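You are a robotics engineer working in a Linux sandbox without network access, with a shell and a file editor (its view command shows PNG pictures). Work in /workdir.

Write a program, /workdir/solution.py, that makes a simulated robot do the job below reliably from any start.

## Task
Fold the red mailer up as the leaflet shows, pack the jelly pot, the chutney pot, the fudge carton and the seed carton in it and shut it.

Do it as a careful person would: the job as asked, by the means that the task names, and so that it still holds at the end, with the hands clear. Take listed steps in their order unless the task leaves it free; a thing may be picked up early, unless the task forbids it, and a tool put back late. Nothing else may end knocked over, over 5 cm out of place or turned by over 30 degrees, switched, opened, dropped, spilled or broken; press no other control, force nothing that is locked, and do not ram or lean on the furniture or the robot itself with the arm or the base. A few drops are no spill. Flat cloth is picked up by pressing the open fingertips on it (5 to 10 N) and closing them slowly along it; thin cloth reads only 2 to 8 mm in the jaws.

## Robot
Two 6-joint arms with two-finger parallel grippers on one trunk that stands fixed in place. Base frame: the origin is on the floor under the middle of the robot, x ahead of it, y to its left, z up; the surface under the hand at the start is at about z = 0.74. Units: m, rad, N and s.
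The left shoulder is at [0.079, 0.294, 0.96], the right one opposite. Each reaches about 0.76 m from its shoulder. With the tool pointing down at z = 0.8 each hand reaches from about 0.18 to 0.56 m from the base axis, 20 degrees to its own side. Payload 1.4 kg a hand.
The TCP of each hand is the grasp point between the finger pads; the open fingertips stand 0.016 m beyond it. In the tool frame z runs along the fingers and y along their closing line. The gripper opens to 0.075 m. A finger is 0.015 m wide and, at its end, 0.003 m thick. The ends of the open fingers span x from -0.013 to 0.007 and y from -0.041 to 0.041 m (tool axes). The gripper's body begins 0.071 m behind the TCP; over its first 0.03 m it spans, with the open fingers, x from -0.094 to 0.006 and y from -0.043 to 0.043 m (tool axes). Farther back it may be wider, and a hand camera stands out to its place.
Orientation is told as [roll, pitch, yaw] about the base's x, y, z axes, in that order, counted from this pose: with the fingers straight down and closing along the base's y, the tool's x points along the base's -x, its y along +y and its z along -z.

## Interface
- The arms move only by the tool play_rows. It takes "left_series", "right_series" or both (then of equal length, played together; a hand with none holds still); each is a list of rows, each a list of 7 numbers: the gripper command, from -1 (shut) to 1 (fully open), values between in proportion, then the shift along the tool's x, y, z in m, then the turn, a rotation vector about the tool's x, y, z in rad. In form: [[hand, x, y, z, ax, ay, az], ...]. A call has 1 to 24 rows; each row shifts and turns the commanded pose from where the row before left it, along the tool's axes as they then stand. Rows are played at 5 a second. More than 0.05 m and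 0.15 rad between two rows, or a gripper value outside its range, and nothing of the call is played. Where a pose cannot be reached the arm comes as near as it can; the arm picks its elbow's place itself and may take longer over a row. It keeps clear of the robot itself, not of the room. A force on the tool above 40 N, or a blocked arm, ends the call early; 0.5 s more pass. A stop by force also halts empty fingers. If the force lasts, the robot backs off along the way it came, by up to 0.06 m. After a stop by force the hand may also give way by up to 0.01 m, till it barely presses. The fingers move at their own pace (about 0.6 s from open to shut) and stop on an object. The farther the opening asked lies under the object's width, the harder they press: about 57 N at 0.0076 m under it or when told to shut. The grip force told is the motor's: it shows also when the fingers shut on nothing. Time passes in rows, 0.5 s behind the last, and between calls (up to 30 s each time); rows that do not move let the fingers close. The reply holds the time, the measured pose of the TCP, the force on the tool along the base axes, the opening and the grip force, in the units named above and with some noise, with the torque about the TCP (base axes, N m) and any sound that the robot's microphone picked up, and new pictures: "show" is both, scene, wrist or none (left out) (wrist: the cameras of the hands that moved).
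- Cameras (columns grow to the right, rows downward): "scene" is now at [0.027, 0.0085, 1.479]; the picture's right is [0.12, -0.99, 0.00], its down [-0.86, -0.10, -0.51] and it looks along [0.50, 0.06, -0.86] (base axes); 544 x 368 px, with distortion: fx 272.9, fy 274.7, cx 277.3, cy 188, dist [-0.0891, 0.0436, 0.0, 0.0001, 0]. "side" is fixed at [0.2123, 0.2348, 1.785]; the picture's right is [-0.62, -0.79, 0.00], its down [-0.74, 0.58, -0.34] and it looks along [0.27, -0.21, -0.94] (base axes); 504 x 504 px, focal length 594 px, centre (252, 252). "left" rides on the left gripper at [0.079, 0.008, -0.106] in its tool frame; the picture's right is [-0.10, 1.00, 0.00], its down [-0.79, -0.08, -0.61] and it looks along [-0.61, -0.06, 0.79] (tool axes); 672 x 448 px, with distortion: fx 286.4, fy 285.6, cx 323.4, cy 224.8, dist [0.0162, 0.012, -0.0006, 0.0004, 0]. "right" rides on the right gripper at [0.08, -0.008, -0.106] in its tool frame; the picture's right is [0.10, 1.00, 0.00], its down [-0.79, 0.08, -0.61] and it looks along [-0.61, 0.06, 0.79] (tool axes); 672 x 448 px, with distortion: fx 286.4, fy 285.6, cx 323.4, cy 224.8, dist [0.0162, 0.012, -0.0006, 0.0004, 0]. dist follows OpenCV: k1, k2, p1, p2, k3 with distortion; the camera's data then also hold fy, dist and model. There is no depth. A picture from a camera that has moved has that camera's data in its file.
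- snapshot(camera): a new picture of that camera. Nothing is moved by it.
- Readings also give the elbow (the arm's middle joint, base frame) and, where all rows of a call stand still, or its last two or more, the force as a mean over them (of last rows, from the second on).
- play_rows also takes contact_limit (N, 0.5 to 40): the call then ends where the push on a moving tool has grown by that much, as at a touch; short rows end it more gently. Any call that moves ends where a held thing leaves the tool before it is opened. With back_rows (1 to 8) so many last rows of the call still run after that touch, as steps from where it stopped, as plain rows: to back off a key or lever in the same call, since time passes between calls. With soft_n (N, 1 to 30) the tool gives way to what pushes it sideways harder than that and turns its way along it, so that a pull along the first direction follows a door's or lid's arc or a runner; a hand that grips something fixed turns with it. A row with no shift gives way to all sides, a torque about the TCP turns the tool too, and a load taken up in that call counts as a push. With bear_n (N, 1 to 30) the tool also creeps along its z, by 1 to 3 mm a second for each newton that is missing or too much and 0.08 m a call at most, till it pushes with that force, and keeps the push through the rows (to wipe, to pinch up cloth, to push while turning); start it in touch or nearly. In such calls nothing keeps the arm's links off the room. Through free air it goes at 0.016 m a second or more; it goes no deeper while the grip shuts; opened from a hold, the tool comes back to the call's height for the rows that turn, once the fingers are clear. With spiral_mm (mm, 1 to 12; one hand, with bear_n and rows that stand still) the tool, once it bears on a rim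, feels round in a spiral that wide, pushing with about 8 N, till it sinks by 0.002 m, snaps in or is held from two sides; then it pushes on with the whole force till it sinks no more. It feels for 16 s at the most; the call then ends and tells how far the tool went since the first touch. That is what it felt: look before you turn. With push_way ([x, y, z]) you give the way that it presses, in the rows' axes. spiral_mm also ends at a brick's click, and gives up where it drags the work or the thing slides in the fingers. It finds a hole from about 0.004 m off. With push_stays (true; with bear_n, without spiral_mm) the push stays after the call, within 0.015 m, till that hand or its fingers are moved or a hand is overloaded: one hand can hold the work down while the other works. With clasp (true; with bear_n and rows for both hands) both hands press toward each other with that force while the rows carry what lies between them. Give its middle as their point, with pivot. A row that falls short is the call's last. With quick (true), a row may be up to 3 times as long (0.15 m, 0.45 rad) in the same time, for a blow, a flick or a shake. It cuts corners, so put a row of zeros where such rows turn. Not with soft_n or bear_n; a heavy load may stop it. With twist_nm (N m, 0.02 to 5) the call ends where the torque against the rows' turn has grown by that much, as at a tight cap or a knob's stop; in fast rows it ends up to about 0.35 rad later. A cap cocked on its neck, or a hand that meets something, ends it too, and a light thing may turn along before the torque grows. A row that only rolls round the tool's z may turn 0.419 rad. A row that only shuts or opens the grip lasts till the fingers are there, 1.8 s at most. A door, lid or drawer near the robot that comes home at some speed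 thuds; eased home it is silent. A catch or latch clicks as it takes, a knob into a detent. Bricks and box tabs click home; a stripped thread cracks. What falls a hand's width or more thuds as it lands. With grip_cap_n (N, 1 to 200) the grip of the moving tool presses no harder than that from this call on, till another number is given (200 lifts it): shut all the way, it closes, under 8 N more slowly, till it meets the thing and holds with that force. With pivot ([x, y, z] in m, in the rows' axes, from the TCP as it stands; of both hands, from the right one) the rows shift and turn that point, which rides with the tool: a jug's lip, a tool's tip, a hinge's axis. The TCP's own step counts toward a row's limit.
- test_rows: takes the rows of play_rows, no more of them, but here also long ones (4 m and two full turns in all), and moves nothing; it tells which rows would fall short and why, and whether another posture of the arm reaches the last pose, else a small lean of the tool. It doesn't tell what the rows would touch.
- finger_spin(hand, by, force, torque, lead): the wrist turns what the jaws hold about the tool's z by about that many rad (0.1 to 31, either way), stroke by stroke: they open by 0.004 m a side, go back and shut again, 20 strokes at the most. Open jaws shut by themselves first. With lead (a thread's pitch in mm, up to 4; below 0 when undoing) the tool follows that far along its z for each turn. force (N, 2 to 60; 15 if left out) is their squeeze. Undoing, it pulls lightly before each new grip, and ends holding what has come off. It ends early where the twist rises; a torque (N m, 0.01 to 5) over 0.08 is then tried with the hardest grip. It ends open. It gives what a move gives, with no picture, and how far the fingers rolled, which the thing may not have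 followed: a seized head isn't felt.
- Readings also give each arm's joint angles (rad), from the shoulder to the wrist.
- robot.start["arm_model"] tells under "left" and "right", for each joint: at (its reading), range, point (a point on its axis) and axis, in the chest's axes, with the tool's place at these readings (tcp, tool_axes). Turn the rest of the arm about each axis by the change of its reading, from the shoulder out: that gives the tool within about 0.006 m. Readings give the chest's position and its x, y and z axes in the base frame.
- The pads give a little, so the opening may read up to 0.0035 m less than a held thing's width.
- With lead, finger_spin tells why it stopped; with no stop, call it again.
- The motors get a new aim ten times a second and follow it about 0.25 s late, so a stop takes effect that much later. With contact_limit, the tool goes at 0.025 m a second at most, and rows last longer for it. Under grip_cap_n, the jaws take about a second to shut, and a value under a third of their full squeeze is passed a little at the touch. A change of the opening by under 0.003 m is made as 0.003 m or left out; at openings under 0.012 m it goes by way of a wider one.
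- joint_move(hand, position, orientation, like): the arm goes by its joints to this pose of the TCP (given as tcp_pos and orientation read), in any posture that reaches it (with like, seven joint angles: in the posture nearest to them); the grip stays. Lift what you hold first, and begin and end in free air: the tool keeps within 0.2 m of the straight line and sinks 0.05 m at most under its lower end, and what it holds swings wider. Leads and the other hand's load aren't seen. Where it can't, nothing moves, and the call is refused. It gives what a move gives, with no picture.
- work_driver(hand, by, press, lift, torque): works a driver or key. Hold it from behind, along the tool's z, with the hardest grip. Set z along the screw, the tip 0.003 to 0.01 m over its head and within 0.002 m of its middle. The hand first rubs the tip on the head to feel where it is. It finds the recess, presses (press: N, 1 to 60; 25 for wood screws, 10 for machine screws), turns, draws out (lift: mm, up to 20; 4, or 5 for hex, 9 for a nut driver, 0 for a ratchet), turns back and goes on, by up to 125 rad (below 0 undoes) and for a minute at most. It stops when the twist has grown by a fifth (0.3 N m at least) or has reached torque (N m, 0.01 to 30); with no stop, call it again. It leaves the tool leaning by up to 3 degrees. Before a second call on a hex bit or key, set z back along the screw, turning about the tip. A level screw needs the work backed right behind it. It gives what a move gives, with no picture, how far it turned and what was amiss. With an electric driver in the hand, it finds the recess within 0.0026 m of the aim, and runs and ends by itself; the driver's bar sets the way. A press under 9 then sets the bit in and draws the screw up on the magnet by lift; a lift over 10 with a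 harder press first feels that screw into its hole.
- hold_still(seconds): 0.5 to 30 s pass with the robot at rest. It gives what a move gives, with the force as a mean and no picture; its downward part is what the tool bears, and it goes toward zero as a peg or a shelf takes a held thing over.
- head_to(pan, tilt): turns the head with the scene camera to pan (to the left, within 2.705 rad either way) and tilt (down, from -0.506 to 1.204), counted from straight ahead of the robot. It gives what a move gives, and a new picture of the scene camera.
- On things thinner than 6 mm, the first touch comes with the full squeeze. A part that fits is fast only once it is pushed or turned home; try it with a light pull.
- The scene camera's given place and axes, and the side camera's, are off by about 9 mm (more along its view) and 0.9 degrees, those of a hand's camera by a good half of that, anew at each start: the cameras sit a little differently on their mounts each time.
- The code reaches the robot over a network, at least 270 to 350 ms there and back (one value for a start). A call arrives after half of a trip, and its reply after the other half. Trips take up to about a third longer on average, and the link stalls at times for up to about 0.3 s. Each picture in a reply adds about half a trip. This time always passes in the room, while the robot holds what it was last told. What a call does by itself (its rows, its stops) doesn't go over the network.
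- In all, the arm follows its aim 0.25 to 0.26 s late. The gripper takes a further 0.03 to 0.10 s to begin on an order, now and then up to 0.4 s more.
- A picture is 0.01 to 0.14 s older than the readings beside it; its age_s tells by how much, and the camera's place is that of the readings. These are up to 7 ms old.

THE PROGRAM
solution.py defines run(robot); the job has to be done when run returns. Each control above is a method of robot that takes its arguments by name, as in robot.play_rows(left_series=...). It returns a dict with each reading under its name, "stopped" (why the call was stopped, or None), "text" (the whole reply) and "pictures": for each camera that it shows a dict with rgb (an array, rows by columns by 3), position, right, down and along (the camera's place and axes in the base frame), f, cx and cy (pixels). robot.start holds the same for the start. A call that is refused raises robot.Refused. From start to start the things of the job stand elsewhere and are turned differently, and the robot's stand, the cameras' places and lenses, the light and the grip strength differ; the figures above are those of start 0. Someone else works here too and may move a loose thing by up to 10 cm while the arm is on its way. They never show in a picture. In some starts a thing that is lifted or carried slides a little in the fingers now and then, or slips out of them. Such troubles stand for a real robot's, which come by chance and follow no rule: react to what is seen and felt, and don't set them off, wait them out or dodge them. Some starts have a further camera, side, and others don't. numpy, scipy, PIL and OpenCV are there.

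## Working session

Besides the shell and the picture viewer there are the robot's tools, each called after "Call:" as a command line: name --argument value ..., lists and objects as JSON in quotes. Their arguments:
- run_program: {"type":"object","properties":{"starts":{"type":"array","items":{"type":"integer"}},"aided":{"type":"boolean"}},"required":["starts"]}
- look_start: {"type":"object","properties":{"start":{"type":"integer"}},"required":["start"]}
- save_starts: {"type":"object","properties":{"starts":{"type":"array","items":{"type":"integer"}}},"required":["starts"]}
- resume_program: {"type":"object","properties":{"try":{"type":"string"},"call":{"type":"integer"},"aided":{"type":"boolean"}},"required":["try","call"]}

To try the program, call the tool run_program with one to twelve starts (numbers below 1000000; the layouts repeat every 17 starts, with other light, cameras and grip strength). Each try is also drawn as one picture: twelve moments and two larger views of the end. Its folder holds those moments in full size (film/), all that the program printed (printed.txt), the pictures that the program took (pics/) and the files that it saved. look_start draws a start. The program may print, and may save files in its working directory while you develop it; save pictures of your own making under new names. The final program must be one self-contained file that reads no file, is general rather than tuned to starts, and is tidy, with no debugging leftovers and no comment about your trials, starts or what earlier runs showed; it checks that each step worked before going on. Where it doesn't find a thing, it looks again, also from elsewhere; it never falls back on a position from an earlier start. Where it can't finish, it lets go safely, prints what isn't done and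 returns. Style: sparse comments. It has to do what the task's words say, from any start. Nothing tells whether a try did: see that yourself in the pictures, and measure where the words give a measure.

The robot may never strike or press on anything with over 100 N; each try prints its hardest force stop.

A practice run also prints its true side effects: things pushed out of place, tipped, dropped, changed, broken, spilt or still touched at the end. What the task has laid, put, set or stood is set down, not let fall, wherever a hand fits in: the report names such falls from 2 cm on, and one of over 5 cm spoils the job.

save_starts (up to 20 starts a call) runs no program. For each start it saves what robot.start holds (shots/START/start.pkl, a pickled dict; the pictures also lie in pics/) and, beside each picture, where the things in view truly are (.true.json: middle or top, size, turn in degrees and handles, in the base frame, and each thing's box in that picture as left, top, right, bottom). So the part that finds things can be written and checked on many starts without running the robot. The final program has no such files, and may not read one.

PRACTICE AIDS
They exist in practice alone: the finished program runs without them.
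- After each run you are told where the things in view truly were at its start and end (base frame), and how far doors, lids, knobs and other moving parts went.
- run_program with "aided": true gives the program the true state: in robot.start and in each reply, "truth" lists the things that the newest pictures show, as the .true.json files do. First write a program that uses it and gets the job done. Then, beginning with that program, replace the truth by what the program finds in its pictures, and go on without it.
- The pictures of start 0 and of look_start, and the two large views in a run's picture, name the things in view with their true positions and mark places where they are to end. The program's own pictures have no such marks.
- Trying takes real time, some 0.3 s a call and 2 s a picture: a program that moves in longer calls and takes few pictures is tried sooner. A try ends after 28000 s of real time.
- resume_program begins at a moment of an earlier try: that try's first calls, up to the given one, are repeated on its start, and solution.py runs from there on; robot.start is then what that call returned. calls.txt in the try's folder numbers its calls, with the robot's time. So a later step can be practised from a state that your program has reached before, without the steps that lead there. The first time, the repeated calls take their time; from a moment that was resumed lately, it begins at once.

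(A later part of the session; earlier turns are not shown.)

```bash
cd /workdir && ls src exp && cat mk2.sh
```

```text
exp:
e1.py
e10.py
e11.py
e12.py
e13.py
e2.py
e3.py
e4.py
e5.py
e6.py
e7.py
e8.py
e9.py
x1.py

src:
debug.py
job.py
kin.py
model.py
motion.py
track.py
xlib.py
#!/bin/bash
cd /workdir/src; cat kin.py model.py track.py motion.py job.py debug.py ../"$1" > ../solution.py; cd ..; python3 -m py_compile solution.py
```

```bash
cd /workdir && cat src/kin.py src/model.py src/motion.py src/job.py src/debug.py exp/x1.py
```

```text
import numpy as np
import cv2
from scipy.spatial.transform import Rotation as Rot

R0 = np.diag([-1., 1., -1.])
SIDE = {'left': 1., 'right': -1.}
Q_LO = np.array([-2.583, -1.536, 0.035, -1.536, 0.035, -2.059])
Q_HI = np.array([3.019, 2.059, 3.054, 1.536, 3.107, 2.059])


def vec(*a):
    return np.array(a, float)


def unit(v):
    v = np.asarray(v, float)
    return v / np.linalg.norm(v)


def rotv(v):
    return cv2.Rodrigues(np.asarray(v, float))[0]


def logr(R):
    return Rot.from_matrix(R).as_rotvec()


def rx(deg):
    return rotv([np.radians(deg), 0, 0])


def ry(deg):
    return rotv([0, np.radians(deg), 0])


def rz(deg):
    return rotv([0, 0, np.radians(deg)])


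def wrap(a, half=np.pi):
    return (a + half) % (2 * half) - half


def fk(hand, q, links=False):
    s = SIDE[hand]
    pts = [(.06, .3 * s, .96), (.08, .3 * s, .96), (.08, .3 * s, 1.224), (.325, .3 * s, 1.284),
           (.399, .3 * s, 1.284), (.399, .3 * s, 1.284)]
    axes = [(0, 0, -s), (0, 1, 0), (0, 1, 0), (0, 1, 0), (0, 0, s), (-s, 0, 0)]
    R, t, out = np.eye(3), np.zeros(3), []
    for p, a, d in zip(pts, axes, np.asarray(q) - [0, 0, np.pi / 2, 0, np.pi / 2, 0]):
        p, J = np.array(p), rotv(np.array(a) * d)
        out.append((R @ p + t, R @ np.array(a, float)))
        t = t + R @ (p - J @ p)
        R = R @ J
    pose = R @ vec(.5653, .3 * s, 1.24) + t, R @ np.array([[0, 0, 1.], [0, 1, 0], [-1, 0, 0]])
    return (*pose, out) if links else pose


def ik(hand, p, R):
    """Joint angles for a TCP pose and the least room left to a joint's end (rad, below 0: out of reach)."""
    s = SIDE[hand]
    w = p + R @ vec(-.044, 0, -.1663) - vec(.06, .3 * s, .96)
    az = np.arctan2(w[1], w[0])
    T = rotv([0, 0, -az]) @ R
    z = T[:, 2]
    side = np.arcsin(np.clip(z[1], -1, 1))
    pitch = np.arctan2(-z[2], z[0])
    X = rotv([0, 0, -side]) @ rotv([0, -pitch, 0]) @ T[:, 1]
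    roll = np.arctan2(X[2], X[1])
    r, h = np.hypot(w[0], w[1]) - .02 - .074 * np.cos(pitch), w[2] + .074 * np.sin(pitch)
    a, b, d = .264, np.hypot(.245, .06), np.hypot(r, h)
    over = max(0., d - (a + b))
    d = min(d, a + b - 1e-9)
    q2 = np.arctan2(r, h) - np.arccos(np.clip((a * a + d * d - b * b) / (2 * a * d), -1, 1))
    q3 = np.pi - np.arccos(np.clip((a * a + b * b - d * d) / (2 * a * b), -1, 1)) + np.arctan2(.06, .245)
    q = vec(-s * az, q2, q3, pitch - q2 - q3 + np.pi / 2, np.pi / 2 + s * side, -s * roll)
    room = min((q - Q_LO).min(), (Q_HI - q).min(), q3 - .45 - 10 * over)
    return q, room


def jacobian(hand, q, point):
    links = fk(hand, q, True)[2]
    return np.array([np.r_[np.cross(a, point - o), a] for o, a in links]).T


KP = vec(80, 80, 80, 10, 10, 10)


def loaded(hand, p, R, point, force):
    """The command under which the soft arm stands at p, R while its point pushes with that force."""
    q = ik(hand, p, R)[0]
    return fk(hand, q + jacobian(hand, q, point)[:3].T @ force / KP)


# The mailer. Its frame: u to the right, v toward the lid, w up from the table.
CARD = .003


def _mirror(half):
    return half + [(-u, v) for u, v in reversed(half)]


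def _panels():
    notch = [(10.5 * np.sin(a), -116.5 + 10.5 * np.cos(a)) for a in np.radians([15, 45, 70, 90])]
    corner = [(62 + 25 * np.cos(a), 259.5 + 25 * np.sin(a)) for a in np.radians([0, 22, 45, 68, 90])]
    ear = [(100, 62.5), (149, 62.5), (154, 66), (154, 99.5), (128.5, 113.5), (100, 115.5)]
    out = {'base': (None, (0, 0), (1, 0), _mirror([(103, -59), (103, 59)])),
           'front': ('base', (0, -59), (-1, 0), _mirror(notch + [(100, -116.5), (100, -59)])),
           'back': ('base', (0, 59), (1, 0), _mirror([(100, 59), (100, 117.2)])),
           'lid': ('back', (0, 117.2), (1, 0), _mirror([(92, 117.2), (92, 232)])),
           'tuck': ('lid', (0, 232), (1, 0), _mirror([(87, 232)] + corner))}
    for s, n in ((1, 'R'), (-1, 'L')):
        for name, parent, at, poly in (
                ('fear', 'front', 100, [(u, -v) for u, v in ear]),
                ('bear', 'back', 100, ear),
                ('outer', 'base', 103, [(103, -60.5), (161.2, -60.5), (161.2, 60.5), (103, 60.5)]),
                ('top', 'outer' + n, 161.2, [(161.2, -56.5), (168, -56.5), (168, 56.5), (161.2, 56.5)]),
                ('inner', 'top' + n, 168, [(168, -56), (222.5, -53.5), (222.5, 53.5), (168, 56)]),
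                ('wing', 'lid', 92, [(92, 119.5), (102, 123), (112, 131), (122, 142), (133, 157), (140, 170),
                                     (140, 208), (92, 225)])):
            out[name + n] = (parent, (s * at, 0), (0, -s), [(s * u, v) for u, v in poly])
    table = {}
    for name, (parent, at, axis, poly) in out.items():
        poly = np.array(poly, float) / 1000
        if cv2.contourArea(poly.astype(np.float32), True) < 0:
            poly = poly[::-1]
        table[name] = (parent, vec(at[0] / 1000, at[1] / 1000, CARD / 2), vec(*axis, 0), poly)
    return table


PANELS = _panels()
NAMES = list(PANELS)
HINGES = NAMES[1:]
SLOTS = [np.array([(s * .093, t * .019), (s * .098, t * .019), (s * .098, t * .043), (s * .093, t * .043)])
         for s in (1, -1) for t in (1, -1)]


def frames(ang):
    """Each panel's turn and shift from the flat blank, for hinge angles in degrees."""
    out = {'base': (np.eye(3), np.zeros(3))}
    for name in HINGES:
        parent, at, axis, _ = PANELS[name]
        R, t = out[parent]
        J = rotv(axis * np.radians(ang.get(name, 0.)))
        out[name] = (R @ J, t + R @ (at - J @ at))
    return out


def inside(poly, pts):
    a, b = poly, np.roll(poly, -1, 0)
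    x, y = pts[:, :1], pts[:, 1:2]
    cross = ((a[:, 1] > y) != (b[:, 1] > y)) & (
        x < a[:, 0] + (y - a[:, 1]) * (b[:, 0] - a[:, 0]) / (b[:, 1] - a[:, 1] + 1e-12))
    return cross.sum(1) % 2 == 1


def _cut_edges(step=.004):
    """Points on the blank's cut edges: panel, place, outward normal."""
    rows = []
    loops = [(k, PANELS[n][3], 1) for k, n in enumerate(NAMES)]
    loops += [(0, p if cv2.contourArea(p.astype(np.float32), True) > 0 else p[::-1], -1) for p in SLOTS]
    for k, poly, sign in loops:
        for a, b in zip(poly, np.roll(poly, -1, 0)):
            size = np.linalg.norm(b - a)
            n = max(1, int(size / step))
            out = sign * vec(b[1] - a[1], a[0] - b[0]) / size
            for p in a + np.outer((np.arange(n) + .5) / n, b - a):
                beyond = (p + .0007 * out)[None]
                if sign < 0 or not any(inside(PANELS[m][3], beyond)[0] for m in NAMES):
                    if not (abs(p[0]) > .22 and .017 < abs(p[1]) < .045):
                        rows.append((k, *p, *out))
    rows = np.array(rows)
    return rows[:, 0].astype(int), rows[:, 1:3], rows[:, 3:]


EDGE_PANEL, EDGE_AT, EDGE_OUT = _cut_edges()


def hidden(F, eye, pts, own):
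    """Which points (mailer frame) another panel hides from the eye."""
    hid = np.zeros(len(pts), bool)
    for k, name in enumerate(NAMES):
        R, t = F[name]
        e, P = R.T @ (eye - t), (pts - t) @ R
        for w in (.0002, CARD - .0002):
            f = (w - e[2]) / (P[:, 2] - e[2] + 1e-12)
            sel = np.flatnonzero((f > 0) & (f < .999) & (own != k) & ~hid)
            if len(sel):
                hid[sel] = inside(PANELS[name][3], e[:2] + f[sel, None] * (P[sel, :2] - e[:2]))
    return hid


class View:
    """A picture with its camera; R and p may be corrected afterwards."""

    def __init__(self, pic):
        self.rgb = np.asarray(pic['rgb'])
        U, _, Vt = np.linalg.svd(np.c_[pic['right'], pic['down'], pic['along']])
        self.R, self.p = U @ Vt, np.array(pic['position'], float)
        self.f = vec(pic['f'], pic.get('fy', pic['f']))
        self.c = vec(pic['cx'], pic['cy']) - .5
        self.k = np.array(pic.get('dist', np.zeros(5)), float)
        self.h, self.w = self.rgb.shape[:2]
        self.img = cv2.GaussianBlur(self.rgb.astype(np.float32), (0, 0), .6)

    def pixels(self, Q):
        xy = Q[:, :2] / np.maximum(Q[:, 2:], 1e-3)
        r2 = np.minimum((xy ** 2).sum(1, keepdims=True), 3.)
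        k1, k2, p1, p2, k3 = self.k
        tang = 2 * xy * (xy @ vec(p2, p1))[:, None] + r2 * vec(p2, p1)
        return (xy * (1 + r2 * (k1 + r2 * (k2 + r2 * k3))) + tang) * self.f + self.c

    def project(self, P):
        return self.pixels((np.atleast_2d(P) - self.p) @ self.R)

    def rays(self, px):
        K = np.array([[self.f[0], 0, self.c[0]], [0, self.f[1], self.c[1]], [0, 0, 1]])
        xy = cv2.undistortPointsIter(np.asarray(px, float).reshape(-1, 1, 2), K, self.k, None, None,
                                     (3, 30, 1e-9)).reshape(-1, 2)
        return np.c_[xy, np.ones(len(xy))]

    def on_level(self, px, z):
        d = self.rays(px) @ self.R.T
        return self.p + d * ((z - self.p[2]) / d[:, 2:])

    def sees(self, px, rim=3):
        return (px[..., 0] > rim) & (px[..., 0] < self.w - 1 - rim) & (px[..., 1] > rim) & (px[..., 1] < self.h - 1 - rim)

    def sample(self, px, img=None):
        px = px.astype(np.float32)
        return cv2.remap(self.img if img is None else img, px[..., 0], px[..., 1], cv2.INTER_LINEAR,
                         borderMode=cv2.BORDER_REPLICATE)


def redness(c):
    return np.log((c[..., 0] + 6) / (c[..., 1] + 6))


TABLE = .74
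TIP = vec(0, 0, .016)
OPEN = .075
UP = vec(0, 0, 1)


def sd(deg):
    return np.sin(np.radians(deg))


def cd(deg):
    return np.cos(np.radians(deg))


def tool(tip, along, camera, at=TIP):
    """The TCP pose that puts the hand's point `at` on tip, with the fingers along and the camera toward camera."""
    z = unit(along)
    x = unit(camera - z * (z @ camera))
    R = np.c_[x, np.cross(z, x), z]
    return tip - R @ at, R


class Trouble(Exception):
    pass


class Arms:
    """Plays ways, lists of (position, axes) or (position, axes, opening), and keeps the commanded poses."""

    def __init__(self, robot):
        self.robot, self.now = robot, robot.start
        self.aim = {h: self.pose(h) for h in SIDE}
        self.gap = {h: min(OPEN, self.opening(h)) for h in SIDE}

    def pose(self, hand):
        return (np.array(self.now[hand + '_tcp_pos'], float),
                Rot.from_euler('xyz', self.now[hand + '_orientation']).as_matrix() @ R0)

    def point(self, hand, at=TIP):
        p, R = self.pose(hand)
        return p + R @ at

    def joints(self, hand):
        return np.delete(self.now[hand + '_joint angles'], 2)

    def opening(self, hand):
        return self.now[hand + '_finger_gap']

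    def _steps(self, ways, step, turn):
        at = {h: (*self.aim[h], self.gap[h]) for h in ways}
        out = {h: [] for h in ways}
        for k in range(max(len(w) for w in ways.values())):
            to = {h: (*w[min(k, len(w) - 1)], at[h][2])[:3] for h, w in ways.items()}
            spin = {h: logr(at[h][1].T @ to[h][1]) for h in ways}
            n = max(max(np.linalg.norm(to[h][0] - at[h][0]) / step, np.linalg.norm(spin[h]) / turn) for h in ways)
            n = max(1, int(np.ceil(n - 1e-6)))
            for h in ways:
                (p, R, _), (p1, R1, gap) = at[h], to[h]
                a, b = p + R @ TIP, p1 + R1 @ TIP
                for f in np.arange(1, n + 1) / n:
                    Rf = R @ rotv(spin[h] * f)
                    out[h].append((a + (b - a) * f - Rf @ TIP, Rf, gap))
            at = to
        return out

    def play(self, ways, step=.04, turn=.14, **options):
        """True if every row was played."""
        steps = self._steps(ways, step, turn)
        total = len(next(iter(steps.values())))
        for k in range(0, total, 24):
            series = {}
            for h, rows in steps.items():
                series[h + '_series'] = []
                for p, R, gap in rows[k:k + 24]:
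                    p0, R0_ = self.aim[h]
                    row = (np.clip(2 * gap / OPEN - 1, -1, 1), *(R0_.T @ (p - p0)), *logr(R0_.T @ R))
                    series[h + '_series'].append([float(a) for a in row])
                    self.aim[h], self.gap[h] = (p, R), gap
            self.now = self.robot.play_rows(**series, **options)
            if self.now['stopped'] or 'out of reach' in self.now['text']:
                self.aim.update({h: self.pose(h) for h in ways})
                return False
        return True

    def move(self, hand, *way, **options):
        return self.play({hand: list(way)}, **options)

    def swing(self, hand, to, start=None):
        """A way to a pose along which the joints turn evenly."""
        q0, q1 = ik(hand, *(start or self.aim[hand])[:2])[0], ik(hand, *to[:2])[0]
        n = int(np.abs(q1 - q0).max() / .13) + 1
        return [(*fk(hand, q0 + (q1 - q0) * i / n), *to[2:]) for i in range(1, n)] + [to]

    def raised(self, hand, by):
        p, R = self.pose(hand)
        return p + UP * by, R

    def push(self, hand):
        """The force that the fingertips put on things, from how far the joints lag."""
        q = self.joints(hand)
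        trust = 1 / vec(.45, 1.2, .6, .07, .07, .05)
        J = jacobian(hand, q, self.point(hand))[:3].T * trust[:, None]
        return np.linalg.lstsq(J, KP * (ik(hand, *self.aim[hand])[0] - q) * trust, rcond=None)[0]


BACK = vec(-1, 0, 0)
OTHER = {'left': 'right', 'right': 'left'}


def _blank_depth(cell=.002):
    mask = np.zeros((260, 260), np.uint8)
    for _, _, _, poly in PANELS.values():
        cv2.fillPoly(mask, [np.round((poly + (.26, .16)) / cell).astype(np.int32)], 1)
    return cv2.distanceTransform(mask, cv2.DIST_L2, 5) * cell


DEPTH = _blank_depth()


def depth_on_blank(uv):
    i = np.clip(np.round((uv[..., :2] + (.26, .16)) / .002).astype(int), 0, 259)
    return DEPTH[i[..., 1], i[..., 0]]


def rest(hand):
    return tool(vec(.3, .33 * SIDE[hand], TABLE + .2), -UP, BACK)


def pressing(hand, tip):
    out = vec(tip[0] - .06, tip[1] - .3 * SIDE[hand], 0)
    far = np.clip((np.linalg.norm(out) - .4) / .15, 0, 1)
    return tool(tip, vec(0, -.25 * SIDE[hand], -1) + .5 * far * unit(out), BACK)


class Job:
    def __init__(self, robot):
        self.robot, self.arms = robot, Arms(robot)
        self.box = None
        self.near_edge = .25

    def pose(self, tip, along, camera, at=TIP):
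        """A hand pose given in the mailer's frame."""
        m = self.box
        return tool(m.world(tip), m.R @ np.asarray(along, float), m.R @ np.asarray(camera, float), at)

    def clear(self, *hands, lift=.06):
        a = self.arms
        ways = {h: [a.raised(h, lift)] for h in hands}
        a.play({h: w + a.swing(h, rest(h), w[0]) for h, w in ways.items()})

    def strokes(self, shift, turn):
        """Two fingertip paths that drag the blank by shift and turn; the tips slip, so they go twice as far."""
        m, n = self.box, 6
        grid = np.array([(u, v, 0) for u in np.arange(-.21, .22, .02) for v in np.arange(-.1, .28, .02)])
        path = [m.world(grid[depth_on_blank(grid) > .012])]
        ok = np.ones(len(path[0]), bool)
        for i in range(n):
            o = m.o + shift * i / n
            path.append((path[-1] - o) @ rz(2 * turn / n).T + o + 2 * shift / n)
            after = Mailer(m.o + shift * (i + 1) / n, m.yaw + turn * (i + 1) / n)
            ok &= (depth_on_blank(after.local(path[-1])) > .015) & (path[-1][:, 0] > self.near_edge + .02)
        path = np.array(path)[:, ok & (path[0][:, 0] > self.near_edge + .02)]
        path = path[:, np.linalg.norm(path[-1] - path[0], axis=1) < .2]
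        can = {h: path[:, [all(ik(h, *pressing(h, p + UP * z))[1] > .08 for p in path[::3, k] for z in (0, .06))
                           for k in range(path.shape[1])]] for h in SIDE}
        if not can['left'].size or not can['right'].size:
            return None
        d = can['left'][:, :, None] - can['right'][:, None]
        apart = np.linalg.norm(d, axis=3).min(0)
        centre = np.linalg.norm((can['left'][0, :, None] + can['right'][0, None]) / 2 - m.world((0, .05, 0)), axis=2)
        score = np.where((d[..., 1].min(0) > .12) & (apart > .17), np.minimum(apart, .26) - .5 * centre, -1)
        i, j = np.unravel_index(score.argmax(), score.shape)
        return None if score[i, j] < 0 else {'left': can['left'][:, i], 'right': can['right'][:, j]}

    def drag(self, o, yaw):
        a = self.arms
        for _ in range(12):
            self.look()
            shift, turn = o - self.box.o, wrap(yaw - self.box.yaw, 180)
            if np.linalg.norm(shift) < .012 and abs(turn) < 4:
                return
            for part in (1, .75, .55, .4, .3, .2, .12):
                paths = self.strokes(shift * part, turn * part)
                if paths:
                    break
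            else:
                raise Trouble('no way to drag the blank')
            a.play({h: a.swing(h, (*pressing(h, p[0] + UP * .05), 0)) for h, p in paths.items()})
            ways = {}
            for h, p in paths.items():
                end = p[-1] + .012 * unit(p[-1] - p[-2])
                ways[h] = [pressing(h, q - UP * .009) for q in (*p[:-1], end)] + [pressing(h, p[-1] + UP * .05)]
            a.play(ways, step=.015)
            print('drag', part, shift * part, turn * part, {h: p[[0, -1], :2].ravel() for h, p in paths.items()})
        raise Trouble('the blank does not come into place')


import time, pickle
np.set_printoptions(precision=3, suppress=True, linewidth=200)
STD = ('t:', 'left_', 'right_', 'chest', 'head', 'left joints', 'right joints', 'stops so far')
TRUE_NAME = {'front': 'front wall', 'back': 'back wall', 'lid': 'lid', 'tuck': 'tuck flap'}
for _n, _s in (('R', 'right'), ('L', 'left')):
    for _a, _b in (('fear', 'front ear'), ('bear', 'back ear'), ('outer', 'outer wall'), ('top', 'wall top'), ('inner', 'inner wall'), ('wing', 'lid wing')):
        TRUE_NAME[_a + _n] = _s + ' ' + _b


class Spy:
    """Wraps the robot: logs replies and keeps the truth."""
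    def __init__(s, robot):
        s._r = robot; s.start = robot.start; s.Refused = robot.Refused; s.T = {}; s.fresh = set(); s.n = 0; s.t = 0
        s.note(robot.start, 'start')
    def note(s, r, name):
        if r.get('truth') is not None:
            s.fresh = set()
            for t in r['truth']: s.T[t['name']] = t; s.fresh.add(t['name'])
        s.t = r.get('t', s.t)
        with open('log.pkl', 'ab') as f: pickle.dump(dict(n=s.n, call=name, r=dict(r)), f)
    def __getattr__(s, name):
        f = getattr(s._r, name)
        def g(**kw):
            r = f(**kw); s.n += 1; s.note(r, name)
            if name in ('play_rows', 'hold_still'):
                extra = [l[:150] for l in r['text'].split('\n') if l and not l.startswith(STD)]
                if extra: print(f'  >>#{s.n}', extra)
            return r
        return g
    def ang(s):
        return {k: s.T['red mailer ' + v]['now'] for k, v in TRUE_NAME.items() if 'red mailer ' + v in s.T}
    def place(s):
        m = s.T['red mailer']; return vec(*m['centre'][:2], TABLE), m['yaw']
    def angles(s):
        return ' '.join(f"{k}={a:.0f}{'' if 'red mailer ' + TRUE_NAME[k] in s.fresh else '?'}" for k, a in s.ang().items() if abs(a) > .6)


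def say(job, tag='', hands=SIDE, at=TIP):
    s, a, m = job.robot, job.arms, job.box
    o = f'#{s.n} {tag} '
    for h in hands:
        o += f"{h[0]}{np.round(m.local(a.point(h, at)) * 1e3).astype(int)} F{np.round(m.R.T @ a.push(h), 1)} g{a.opening(h) * 1e3:.0f} "
    if 'red mailer' in s.T:
        t = s.T['red mailer']
        o += f"| M{np.round(m.local(vec(*t['centre'])) * 1e3).astype(int)} y{wrap(t['yaw'] - m.yaw, 180):.0f} t{t['tilt']} | {s.angles()}"
    print(o)


class T(Job):
    def look(s):
        s.robot.snapshot(camera='scene'); s.box = Mailer(*s.robot.place()); print('look', s.box.o, s.box.yaw, s.robot.t)
def run(robot):
    j = T(Spy(robot)); a = j.arms
    j.clear('left', 'right', lift=0)
    j.drag(vec(.40, .02, TABLE), -180)
    j.clear('left', 'right', lift=0.03); j.look()
```

```bash
cd /workdir && cat src/track.py && cat exp/e11.py && cat src/xlib.py | head -120 && ls runs runs/022_start9 runs/022_start9/film
```

```text
def finger_apex(view, guess):
    """The top of a grey finger's outline near a pixel, or None."""
    x0, y0 = int(guess[0]) - 45, int(guess[1]) - 45
    c = view.img[y0:y0 + 105, x0:x0 + 90]
    tint = np.log((c[..., 0] + 6) / (c[..., 2] + 6))
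    grey = cv2.morphologyEx((tint < .36).astype(np.uint8), cv2.MORPH_OPEN, np.ones((2, 2)))
    _, lab = cv2.connectedComponents(grey)
    ids, count = np.unique(lab[-1][lab[-1] > 0], return_counts=True)
    if not len(ids):
        return None
    body = lab == ids[count.argmax()]
    top = np.flatnonzero(body.any(1))[0]
    if top < 8 or top > 85 or not 2 < body[top + 6].sum() < 16 or not 9 < body[top + 18].sum() < 32:
        return None
    mid = int(np.flatnonzero(body[top + 2]).mean())
    if not 12 <= mid <= 77:
        return None
    warm = (c[..., 0] - c[..., 2])[top - 7:top + 9, mid - 12:mid + 13]
    around = warm[~(cv2.dilate(body.astype(np.uint8), np.ones((5, 5)))[top - 7:top + 9, mid - 12:mid + 13] > 0)]
    back, core = np.median(around), np.percentile(warm[11:], 8)
    if back - core < 20 or np.percentile(around, 5) < core + .55 * (back - core):
        return None
    fine = cv2.resize(warm, None, fx=8, fy=8, interpolation=cv2.INTER_CUBIC) < (back + core) / 2
    rows = np.flatnonzero(fine.sum(1) >= 16)
    if not len(rows):
        return None
    xs = np.nonzero(fine[rows[0]:rows[0] + 24])[1]
    return vec(x0 + mid - 12 + (xs.mean() + .5) / 8 - .5, y0 + top - 7 + rows[0] / 8 - .5)


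def camera_shift(view, p, R, gap):
    """How far the hand camera truly sits from its told place (tool axes), from the two open fingertips."""
    tips = np.array([p + R @ (APEX + vec(0, s * (gap / 2 + APEX_SIDE), 0)) for s in (-1, 1)])
    px = [finger_apex(view, g) for g in view.project(tips)]
    if px[0] is None or px[1] is None:
        return None
    A, b = np.zeros((3, 3)), np.zeros(3)
    for d, t in zip(view.rays(px) @ view.R.T, tips):
        N = np.eye(3) - np.outer(unit(d), unit(d))
        A, b = A + N, b + N @ t
    shift = R.T @ (np.linalg.solve(A, b) - view.p)
    return shift if np.linalg.norm(shift) < .025 else None


APEX, APEX_SIDE = vec(.004, 0, .016), .0016


def hand_hulls(p, R, gap):
    """Convex pieces that cover a gripper with its camera."""
    out = []
    for s in (-1, 1):
        rings = [[(x, s * (gap / 2 + y), z) for x in xs for y in (0, thick)] for xs, thick, z in
                 (((.005, -.005), .003, .016), ((.006, -.028), .008, -.008), ((.006, -.075), .028, -.06))]
        out += [rings[0] + rings[1], rings[1] + rings[2]]
    wide = max(.045, gap / 2 + .028)
    for xs, ys, zs in (((-.1, .008), (-wide, wide), (-.092, -.056)), ((-.075, -.013), (-.031, .031), (-.2, -.09)),
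                       ((.07, .105), (-.022, .022), (-.135, -.1)), ((-.02, .08), (-.012, .012), (-.14, -.118))):
        out.append([(x, y, z) for x in xs for y in ys for z in zs])
    return [p + np.array(h) @ R.T for h in out]


def arm_hulls(hand, q):
    links = fk(hand, q, True)[2]
    ball = np.array([(x, y, z) for x in (-1, 0, 1) for y in (-1, 0, 1) for z in (-1, 0, 1) if x or y or z], float)
    ball /= np.linalg.norm(ball, axis=1, keepdims=True)
    return [np.r_[links[i][0] + ball * r, links[i + 1][0] + ball * r] for i, r in ((1, .06), (2, .065), (3, .058))]


def cover(view, hulls, grow):
    mask = np.zeros((view.h, view.w), np.uint8)
    for h in hulls:
        Q = (h - view.p) @ view.R
        Q = Q[Q[:, 2] > .02]
        if len(Q) > 2:
            cv2.fillConvexPoly(mask, cv2.convexHull(np.clip(view.pixels(Q), -3000, 3000).astype(np.int32)), 1)
    return cv2.dilate(mask, np.ones((2 * grow + 1,) * 2, np.uint8)) > 0


class Mailer:
    def __init__(self, o, yaw, ang=None):
        self.o, self.yaw, self.ang = np.array(o, float), float(yaw), dict(ang or {})

    @property
    def R(self):
        return rz(self.yaw)

    def copy(self):
        return Mailer(self.o, self.yaw, self.ang)

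    def world(self, pts):
        return self.o + np.asarray(pts, float) @ self.R.T

    def local(self, pts):
        return (np.asarray(pts, float) - self.o) @ self.R


def place(F, panel, flat):
    R, t = np.array([F[n][0] for n in NAMES]), np.array([F[n][1] for n in NAMES])
    return np.einsum('nij,nj->ni', R[panel], flat) + t[panel]


def match_edges(view, m, reach, skip=()):
    """Looks for the end of the red across each visible cut edge."""
    F, eye = frames(m.ang), m.local(view.p)
    up = np.array([(F[n][0].T @ (eye - F[n][1]))[2] > CARD / 2 for n in NAMES])
    flat = np.c_[EDGE_AT, CARD * up[EDGE_PANEL]]
    P = place(F, EDGE_PANEL, flat)
    px = view.project(m.world(P))
    across = view.project(m.world(place(F, EDGE_PANEL, flat + .003 * np.c_[EDGE_OUT, 0 * flat[:, 0]]))) - px
    along = view.project(m.world(place(F, EDGE_PANEL, flat + .003 * np.c_[-EDGE_OUT[:, 1], EDGE_OUT[:, 0], 0 * flat[:, 0]]))) - px
    n = np.c_[along[:, 1], -along[:, 0]] / (np.linalg.norm(along, axis=1, keepdims=True) + 1e-9)
    width = (n * across).sum(1)
    n *= np.sign(width)[:, None]
    ok = view.sees(px, 5) & (np.abs(width) > .12 * np.linalg.norm(along, axis=1))
    ok &= ((m.world(P) - view.p) @ view.R[:, 2] > .04) & ~np.isin(EDGE_PANEL, [NAMES.index(k) for k in skip])
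    idx = np.flatnonzero(ok)
    idx = idx[~view.blind[px[idx, 1].astype(int), px[idx, 0].astype(int)]]
    idx = idx[~hidden(F, eye, P[idx], EDGE_PANEL[idx])]
    if not len(idx):
        return None
    px, n = px[idx], n[idx]
    s = np.arange(-reach - 4, reach + 4.1, .5)
    line = px[:, None] + s[:, None] * n[:, None]
    col = view.sample(line)
    red = np.clip((redness(col) - view.red_from) / .25 + .5, 0, 1)
    run = np.cumsum(red, 1)
    i = np.arange(8, len(s) - 8)
    score = (run[:, i - 1] - run[:, i - 7]) / 6 - (run[:, i + 3] - run[:, i]) / 3
    best = (score * np.exp(-.25 * (s[i] / max(reach, 3)) ** 2)).argmax(1)
    k, j = np.arange(len(idx)), i[best]
    a, b = col[k, j - 5], col[k, j + 4]
    mix = ((col[k[:, None], j[:, None] + np.arange(-5, 5)] - b[:, None]) * (a - b)[:, None]).sum(2)
    mix = np.clip(mix / (((a - b) ** 2).sum(1)[:, None] + 1e-6), 0, 1)
    found = px + (s[j] - 2.75 + .5 * mix.sum(1))[:, None] * n
    good = (score[k, best] > .5) & view.sees(found)
    at = np.clip(found, 0, [view.w - 1, view.h - 1]).astype(int)
    good &= ~view.blind[at[:, 1], at[:, 0]]
    return dict(panel=EDGE_PANEL[idx][good], flat=flat[idx][good], px=found[good], n=n[good], tried=EDGE_PANEL[idx])


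def fit(m, views, pose_sd=None, ang_sd=None, reaches=(14, 8, 4, 3), skip=()):
    """Fits the mailer (pose_sd: m, deg; ang_sd: deg by hinge) and each view's pose (view.sd: m, deg) to the edges."""
    m0, ang_sd = m.copy(), ang_sd or {}
    hinges = list(ang_sd)
    own = [pose_sd[0], pose_sd[0], pose_sd[1]] if pose_sd else [1e-6] * 3
    sd = np.array(own + [ang_sd[k] for k in hinges] + [x for v in views for x in [v.sd[0]] * 3 + [v.sd[1]] * 3])
    n0 = 3 + len(hinges)
    base = [(v.p.copy(), v.R.copy()) for v in views]

    def mailer(x):
        return Mailer(m0.o + [x[0], x[1], 0], m0.yaw + x[2],
                      {**m0.ang, **{k: m0.ang.get(k, 0.) + d for k, d in zip(hinges, x[3:n0])}})

    def aim(i, y):
        v, (p, R) = views[i], base[i]
        turn = rotv(np.radians(y[3:]))
        v.p, v.R = v.pivot + turn @ (p - v.pivot) + y[:3], turn @ R

    def points(x, ms):
        mm = mailer(x)
        F = frames(mm.ang)
        return [None if e is None else mm.world(place(F, e['panel'], e['flat'])) for e in ms]

    def miss(v, e, P):
        return ((v.project(P) - e['px']) * e['n']).sum(1)

    x, H, ms = np.zeros(len(sd)), np.diag(1 / sd ** 2), []
    for reach in reaches:
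        ms = [match_edges(v, mailer(x), reach, skip) for v in views]
        ms = [e if e is not None and len(e['px']) else None for e in ms]
        for scale in (reach / 2, reach / 4, max(reach / 8, .6)):
            H, g = np.diag(1 / sd ** 2), x / sd ** 2
            P = points(x, ms)
            moved = [points(x + np.eye(len(x))[k] * sd[k] * 1e-3, ms) for k in range(n0)]
            for i, (v, e) in enumerate(zip(views, ms)):
                if e is None:
                    continue
                at = np.arange(n0 + 6 * i, n0 + 6 * i + 6)
                r = miss(v, e, P[i])
                J = [miss(v, e, q[i]) - r for q in moved]
                for k in at:
                    aim(i, (x + np.eye(len(x))[k] * sd[k] * 1e-3)[at])
                    J.append(miss(v, e, P[i]) - r)
                at = np.r_[np.arange(n0), at]
                J = np.array(J).T / (sd[at] * 1e-3)
                w = 1 / (1 + (r / scale) ** 2) ** 2 / max(scale, 1.5) ** 2
                H[np.ix_(at, at)] += J.T @ (J * w[:, None])
                g[at] += J.T @ (r * w)
                e['miss'] = r
            x = x - np.linalg.solve(H, g)
            for i in range(len(views)):
                aim(i, x[n0 + 6 * i:n0 + 6 * i + 6])
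    out = mailer(x)
    spread = np.sqrt(np.diag(np.linalg.inv(H)))
    out.spread = dict(zip(['x', 'y', 'yaw'] + hinges, spread))
    out.hits, out.tried = np.zeros(len(NAMES)), np.zeros(len(NAMES))
    for i, (v, e) in enumerate(zip(views, ms)):
        v.match, v.spread = e, spread[n0 + 6 * i:n0 + 6 * i + 6]
        if e is not None:
            out.hits += np.bincount(e['panel'][np.abs(e['miss']) < 1.5], minlength=len(NAMES))
            out.tried += np.bincount(e['tried'], minlength=len(NAMES))
    out.cost = float((x ** 2 / sd ** 2).sum())
    return out
def run(robot):
    x=X(robot); W=x.W
    x.go(left=[W((-.25,0,.2),(0,0,-1),(0,-1,0))],right=[W((.25,0,.2),(0,0,-1),(0,-1,0))],show='scene',quiet=True)
    Z,Xx=(sd(25),0,-cd(25)),(0,-1,0)
    x.go(left=[(*W((-.07,0,.1),Z,Xx),-1),W((-.07,0,.025),Z,Xx)],quiet=True)
    x.go(left=[W((-.07,0,-.04),Z,Xx)],step=.008)
    x.frame()
    gap=.05; g=gap/.0375-1
    def P(f,u,v,z,tilt,roll,yaw):
        R=rz(yaw)@rx(-roll)@ry(tilt)@axes((0,0,-1),(-1,0,0))
        return W((u,v,z),R[:,2],R[:,0],vec(.005,f*(gap/2+.0015),.016))
    def tips(): print('     A',np.round(x.tip('right',vec(.005,gap/2+.0015,.016))*1e3),'B',np.round(x.tip('right',vec(.005,-gap/2-.0015,.016))*1e3))
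    V=.015
    x.go(right=[(*P(1,.233,V,.08,0,5,8),g),P(1,.233,V,.015,0,5,8)],quiet=True)
    x.go(right=[P(1,.233,V,-.003,0,5,8)],step=.005); tips()
    x.go(right=[P(1,.2,V,-.003,0,5,8)],step=.005,show='wrist'); tips()
    x.go(right=[P(1,.195,V,.008,0,-2,12)],step=.003,turn=.04); tips()
    x.go(right=[P(1,.195,V,.022,0,-20,12)],step=.003,turn=.04,show='wrist'); tips()
    x.go(right=[P(1,.195,V,.022,10,-20,-15)],step=.004,turn=.05,show='wrist'); tips()
    x.go(right=[P(-1,.2,V-.05,.003,25,-20,-35)],step=.004,turn=.06,show='wrist'); tips()
    x.go(right=[P(-1,.2,V-.05,.005,30,0,-35),P(-1,.2,V-.05,.005,30,0,0)],step=.004,turn=.06,show='both'); tips()
    for u,z,a in ((.18,.012,30),(.16,.02,30),(.14,.028,30),(.12,.035,25),(.1,.04,20)):
        x.go(right=[P(-1,u,V-.05,z,a,0,0)],step=.005,show='both'); tips()
    x.go(right=[P(-1,.25,V-.05,.04,20,0,0)],step=.01,show='both')
    for t in (2,10):
        x.r=robot.hold_still(seconds=t); x.note(x.r); x.say('wait',[])
import time
np.set_printoptions(precision=4, suppress=True, linewidth=200)
TIP = vec(0, 0, .016)
def axes(z, x):
    z = unit(z); x = np.array(x, float); x = unit(x - z * (x @ z))
    return np.c_[x, np.cross(z, x), z]
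STD=('t:','left_','right_','chest','head','left joints','right joints')
class X:
    def __init__(s, robot):
        s.robot = robot; s.r = robot.start
        s.cmd = {h: s.pose(h) for h in SIDE}
        s.g = {h: 1. if s.r[h+'_finger_gap']>.07 else (-1. if s.r[h+'_finger_gap']<.004 else s.r[h+'_finger_gap']/.0375-1) for h in SIDE}
        s.T = {}; s.n=0; s.o=np.zeros(3); s.M=np.eye(3)
        s.note(s.r); s.frame()
    def log(s,r):
        import pickle
        with open('log.pkl','ab') as f: pickle.dump(dict(n=s.n,cmd=dict(s.cmd),g=dict(s.g),r={k:v for k,v in r.items() if k!='text'},last={k:v for k,v in s.r.items() if k not in('text','pictures','truth')}),f)
    def frame(s):
        if 'red mailer' in s.T:
            m = s.T['red mailer']; s.o = vec(*m['centre'][:2], .74); s.M = rz(m['yaw'])
    def note(s, r):
        s.fresh=set()
        for t in r.get('truth') or []: s.T[t['name']] = t; s.fresh.add(t['name'])
    def pose(s, h):
        return np.array(s.r[h + '_tcp_pos']), Rot.from_euler('xyz', s.r[h + '_orientation']).as_matrix() @ R0
    def tip(s,h,off=TIP):
        p,R=s.pose(h); return s.M.T@(p+R@off-s.o)
    def W(s, tip, z, x, off=TIP):
        R = s.M @ axes(z, x); return s.o + s.M @ np.array(tip, float) - R @ off, R
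    def rows(s, h, way, step, turn):
        p, R = s.cmd[h]; g = s.g[h]; out = []
        for w in way:
            p1, R1 = w[0], w[1]; g1 = w[2] if len(w) > 2 else g
            rv = logr(R.T @ R1)
            n = int(max(1, np.ceil(np.linalg.norm(p1 - p) / step - 1e-6), np.ceil(np.linalg.norm(rv) / turn - 1e-6)))
            for i in range(1, n + 1):
                out.append((p + (p1 - p) * i / n, R @ rotv(rv * i / n), g1))
            p, R, g = p1, R1, g1
        worst=min((ik(h,a,b)[1],i) for i,(a,b,c) in enumerate(out))
        if worst[0]<0.02: print('  !! reach',h,worst,ik(h,*out[worst[1]][:2])[0])
        return out
    def go(s, left=None, right=None, step=.03, turn=.12, tag='', quiet=False, **kw):
        ser = {h: s.rows(h, w, step, turn) for h, w in (('left', left), ('right', right)) if w}
        n = max(len(v) for v in ser.values())
        for h in ser: ser[h] += [ser[h][-1]] * (n - len(ser[h]))
        show=kw.pop('show',None)
        for k in range(0, n, 24):
            a = dict(kw)
            if show and k+24>=n: a['show']=show
            for h, v in ser.items():
                rr = []; p, R = s.cmd[h]
                for p1, R1, g in v[k:k + 24]:
                    rr.append([float(x) for x in (g, *(R.T @ (p1 - p)), *logr(R.T @ R1))]); p, R = p1, R1
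                a[h + '_series'] = rr; s.cmd[h] = (p, R); s.g[h] = g
            s.r = s.robot.play_rows(**a); s.n+=1; s.note(s.r); s.log(s.r)
            extra = [l for l in s.r['text'].split('\n') if l and not l.startswith(STD+('stops so far',))]
            if extra or s.r['stopped']: print('  >>', s.r['stopped'], extra)
            short='out of reach' in s.r['text']
            if s.r['stopped'] or 'bear_n' in kw or short:
                for h in ser: s.cmd[h] = s.pose(h)
            if s.r['stopped'] or short: break
        if not quiet: s.say(tag, list(ser))
        return s.r
    def ang(s):
        ab = lambda k: ''.join(w[0] for w in k.split()[2:])
        return ' '.join(f"{ab(k)}={t['now']:.0f}{'' if k in s.fresh else '?'}" for k, t in s.T.items() if 'now' in t and abs(t['now']) > .5)
    def say(s, tag, hands=SIDE):
        m = s.T.get('red mailer')
        o = f"#{s.n} {tag} "
        for h in hands:
            e = s.M.T@(s.pose(h)[0] - s.cmd[h][0])
            p,R=s.pose(h); q=np.delete(s.r[h+'_joint angles'],2); J=jacobian(h,q,p+R@TIP)[:3].T; w=1/vec(.45,1.2,.6,.07,.07,.05)
            F=np.linalg.lstsq(J*w[:,None],KP*(q-ik(h,*s.cmd[h])[0])*w,rcond=None)[0]
            o += f"{h[0]}{np.round(s.tip(h)*1e3).astype(int)} F{np.round(s.M.T@F,1)} g{s.r[h+'_finger_gap']*1e3:.0f} "
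        if m: o += f"| M{np.round(s.M.T@(vec(*m['centre'])-s.o)*1e3).astype(int)} y{m['yaw']:.0f} t{m['tilt']} | {s.ang()}"
        print(o)
    def snap(s, *cams):
        for c in cams:
            r = s.robot.snapshot(camera=c); s.n+=1; s.note(r); s.log(r)
        return r
def sd(a): return np.sin(np.radians(a))
def cd(a): return np.cos(np.radians(a))
def WF(x,h,tip,z,xx,F,off=TIP):
    p,R=x.W(tip,z,xx,off); return loaded(h,p,R,p+R@off,x.M@np.array(F,float))
runs:
002_start1
003_start1
004_start1
005_start1
006_start1
007_start1
008_start1
009_start1
010_start1
011_start1
012_start1
013_start1
014_start1
015_start14
016_start1
017_start1
018_start9
019_start9
020_start9
021_start9
022_start9

runs/022_start9:
calls.txt
film
film.png
log.pkl
pics
printed.txt
solution.py

runs/022_start9/film:
00_0s.png
01_4s.png
02_14s.png
03_16s.png
04_24s.png
05_26s.png
06_34s.png
07_34s.png
08_41s.png
09_41s.png
10_45s.png
11_45s.png
```

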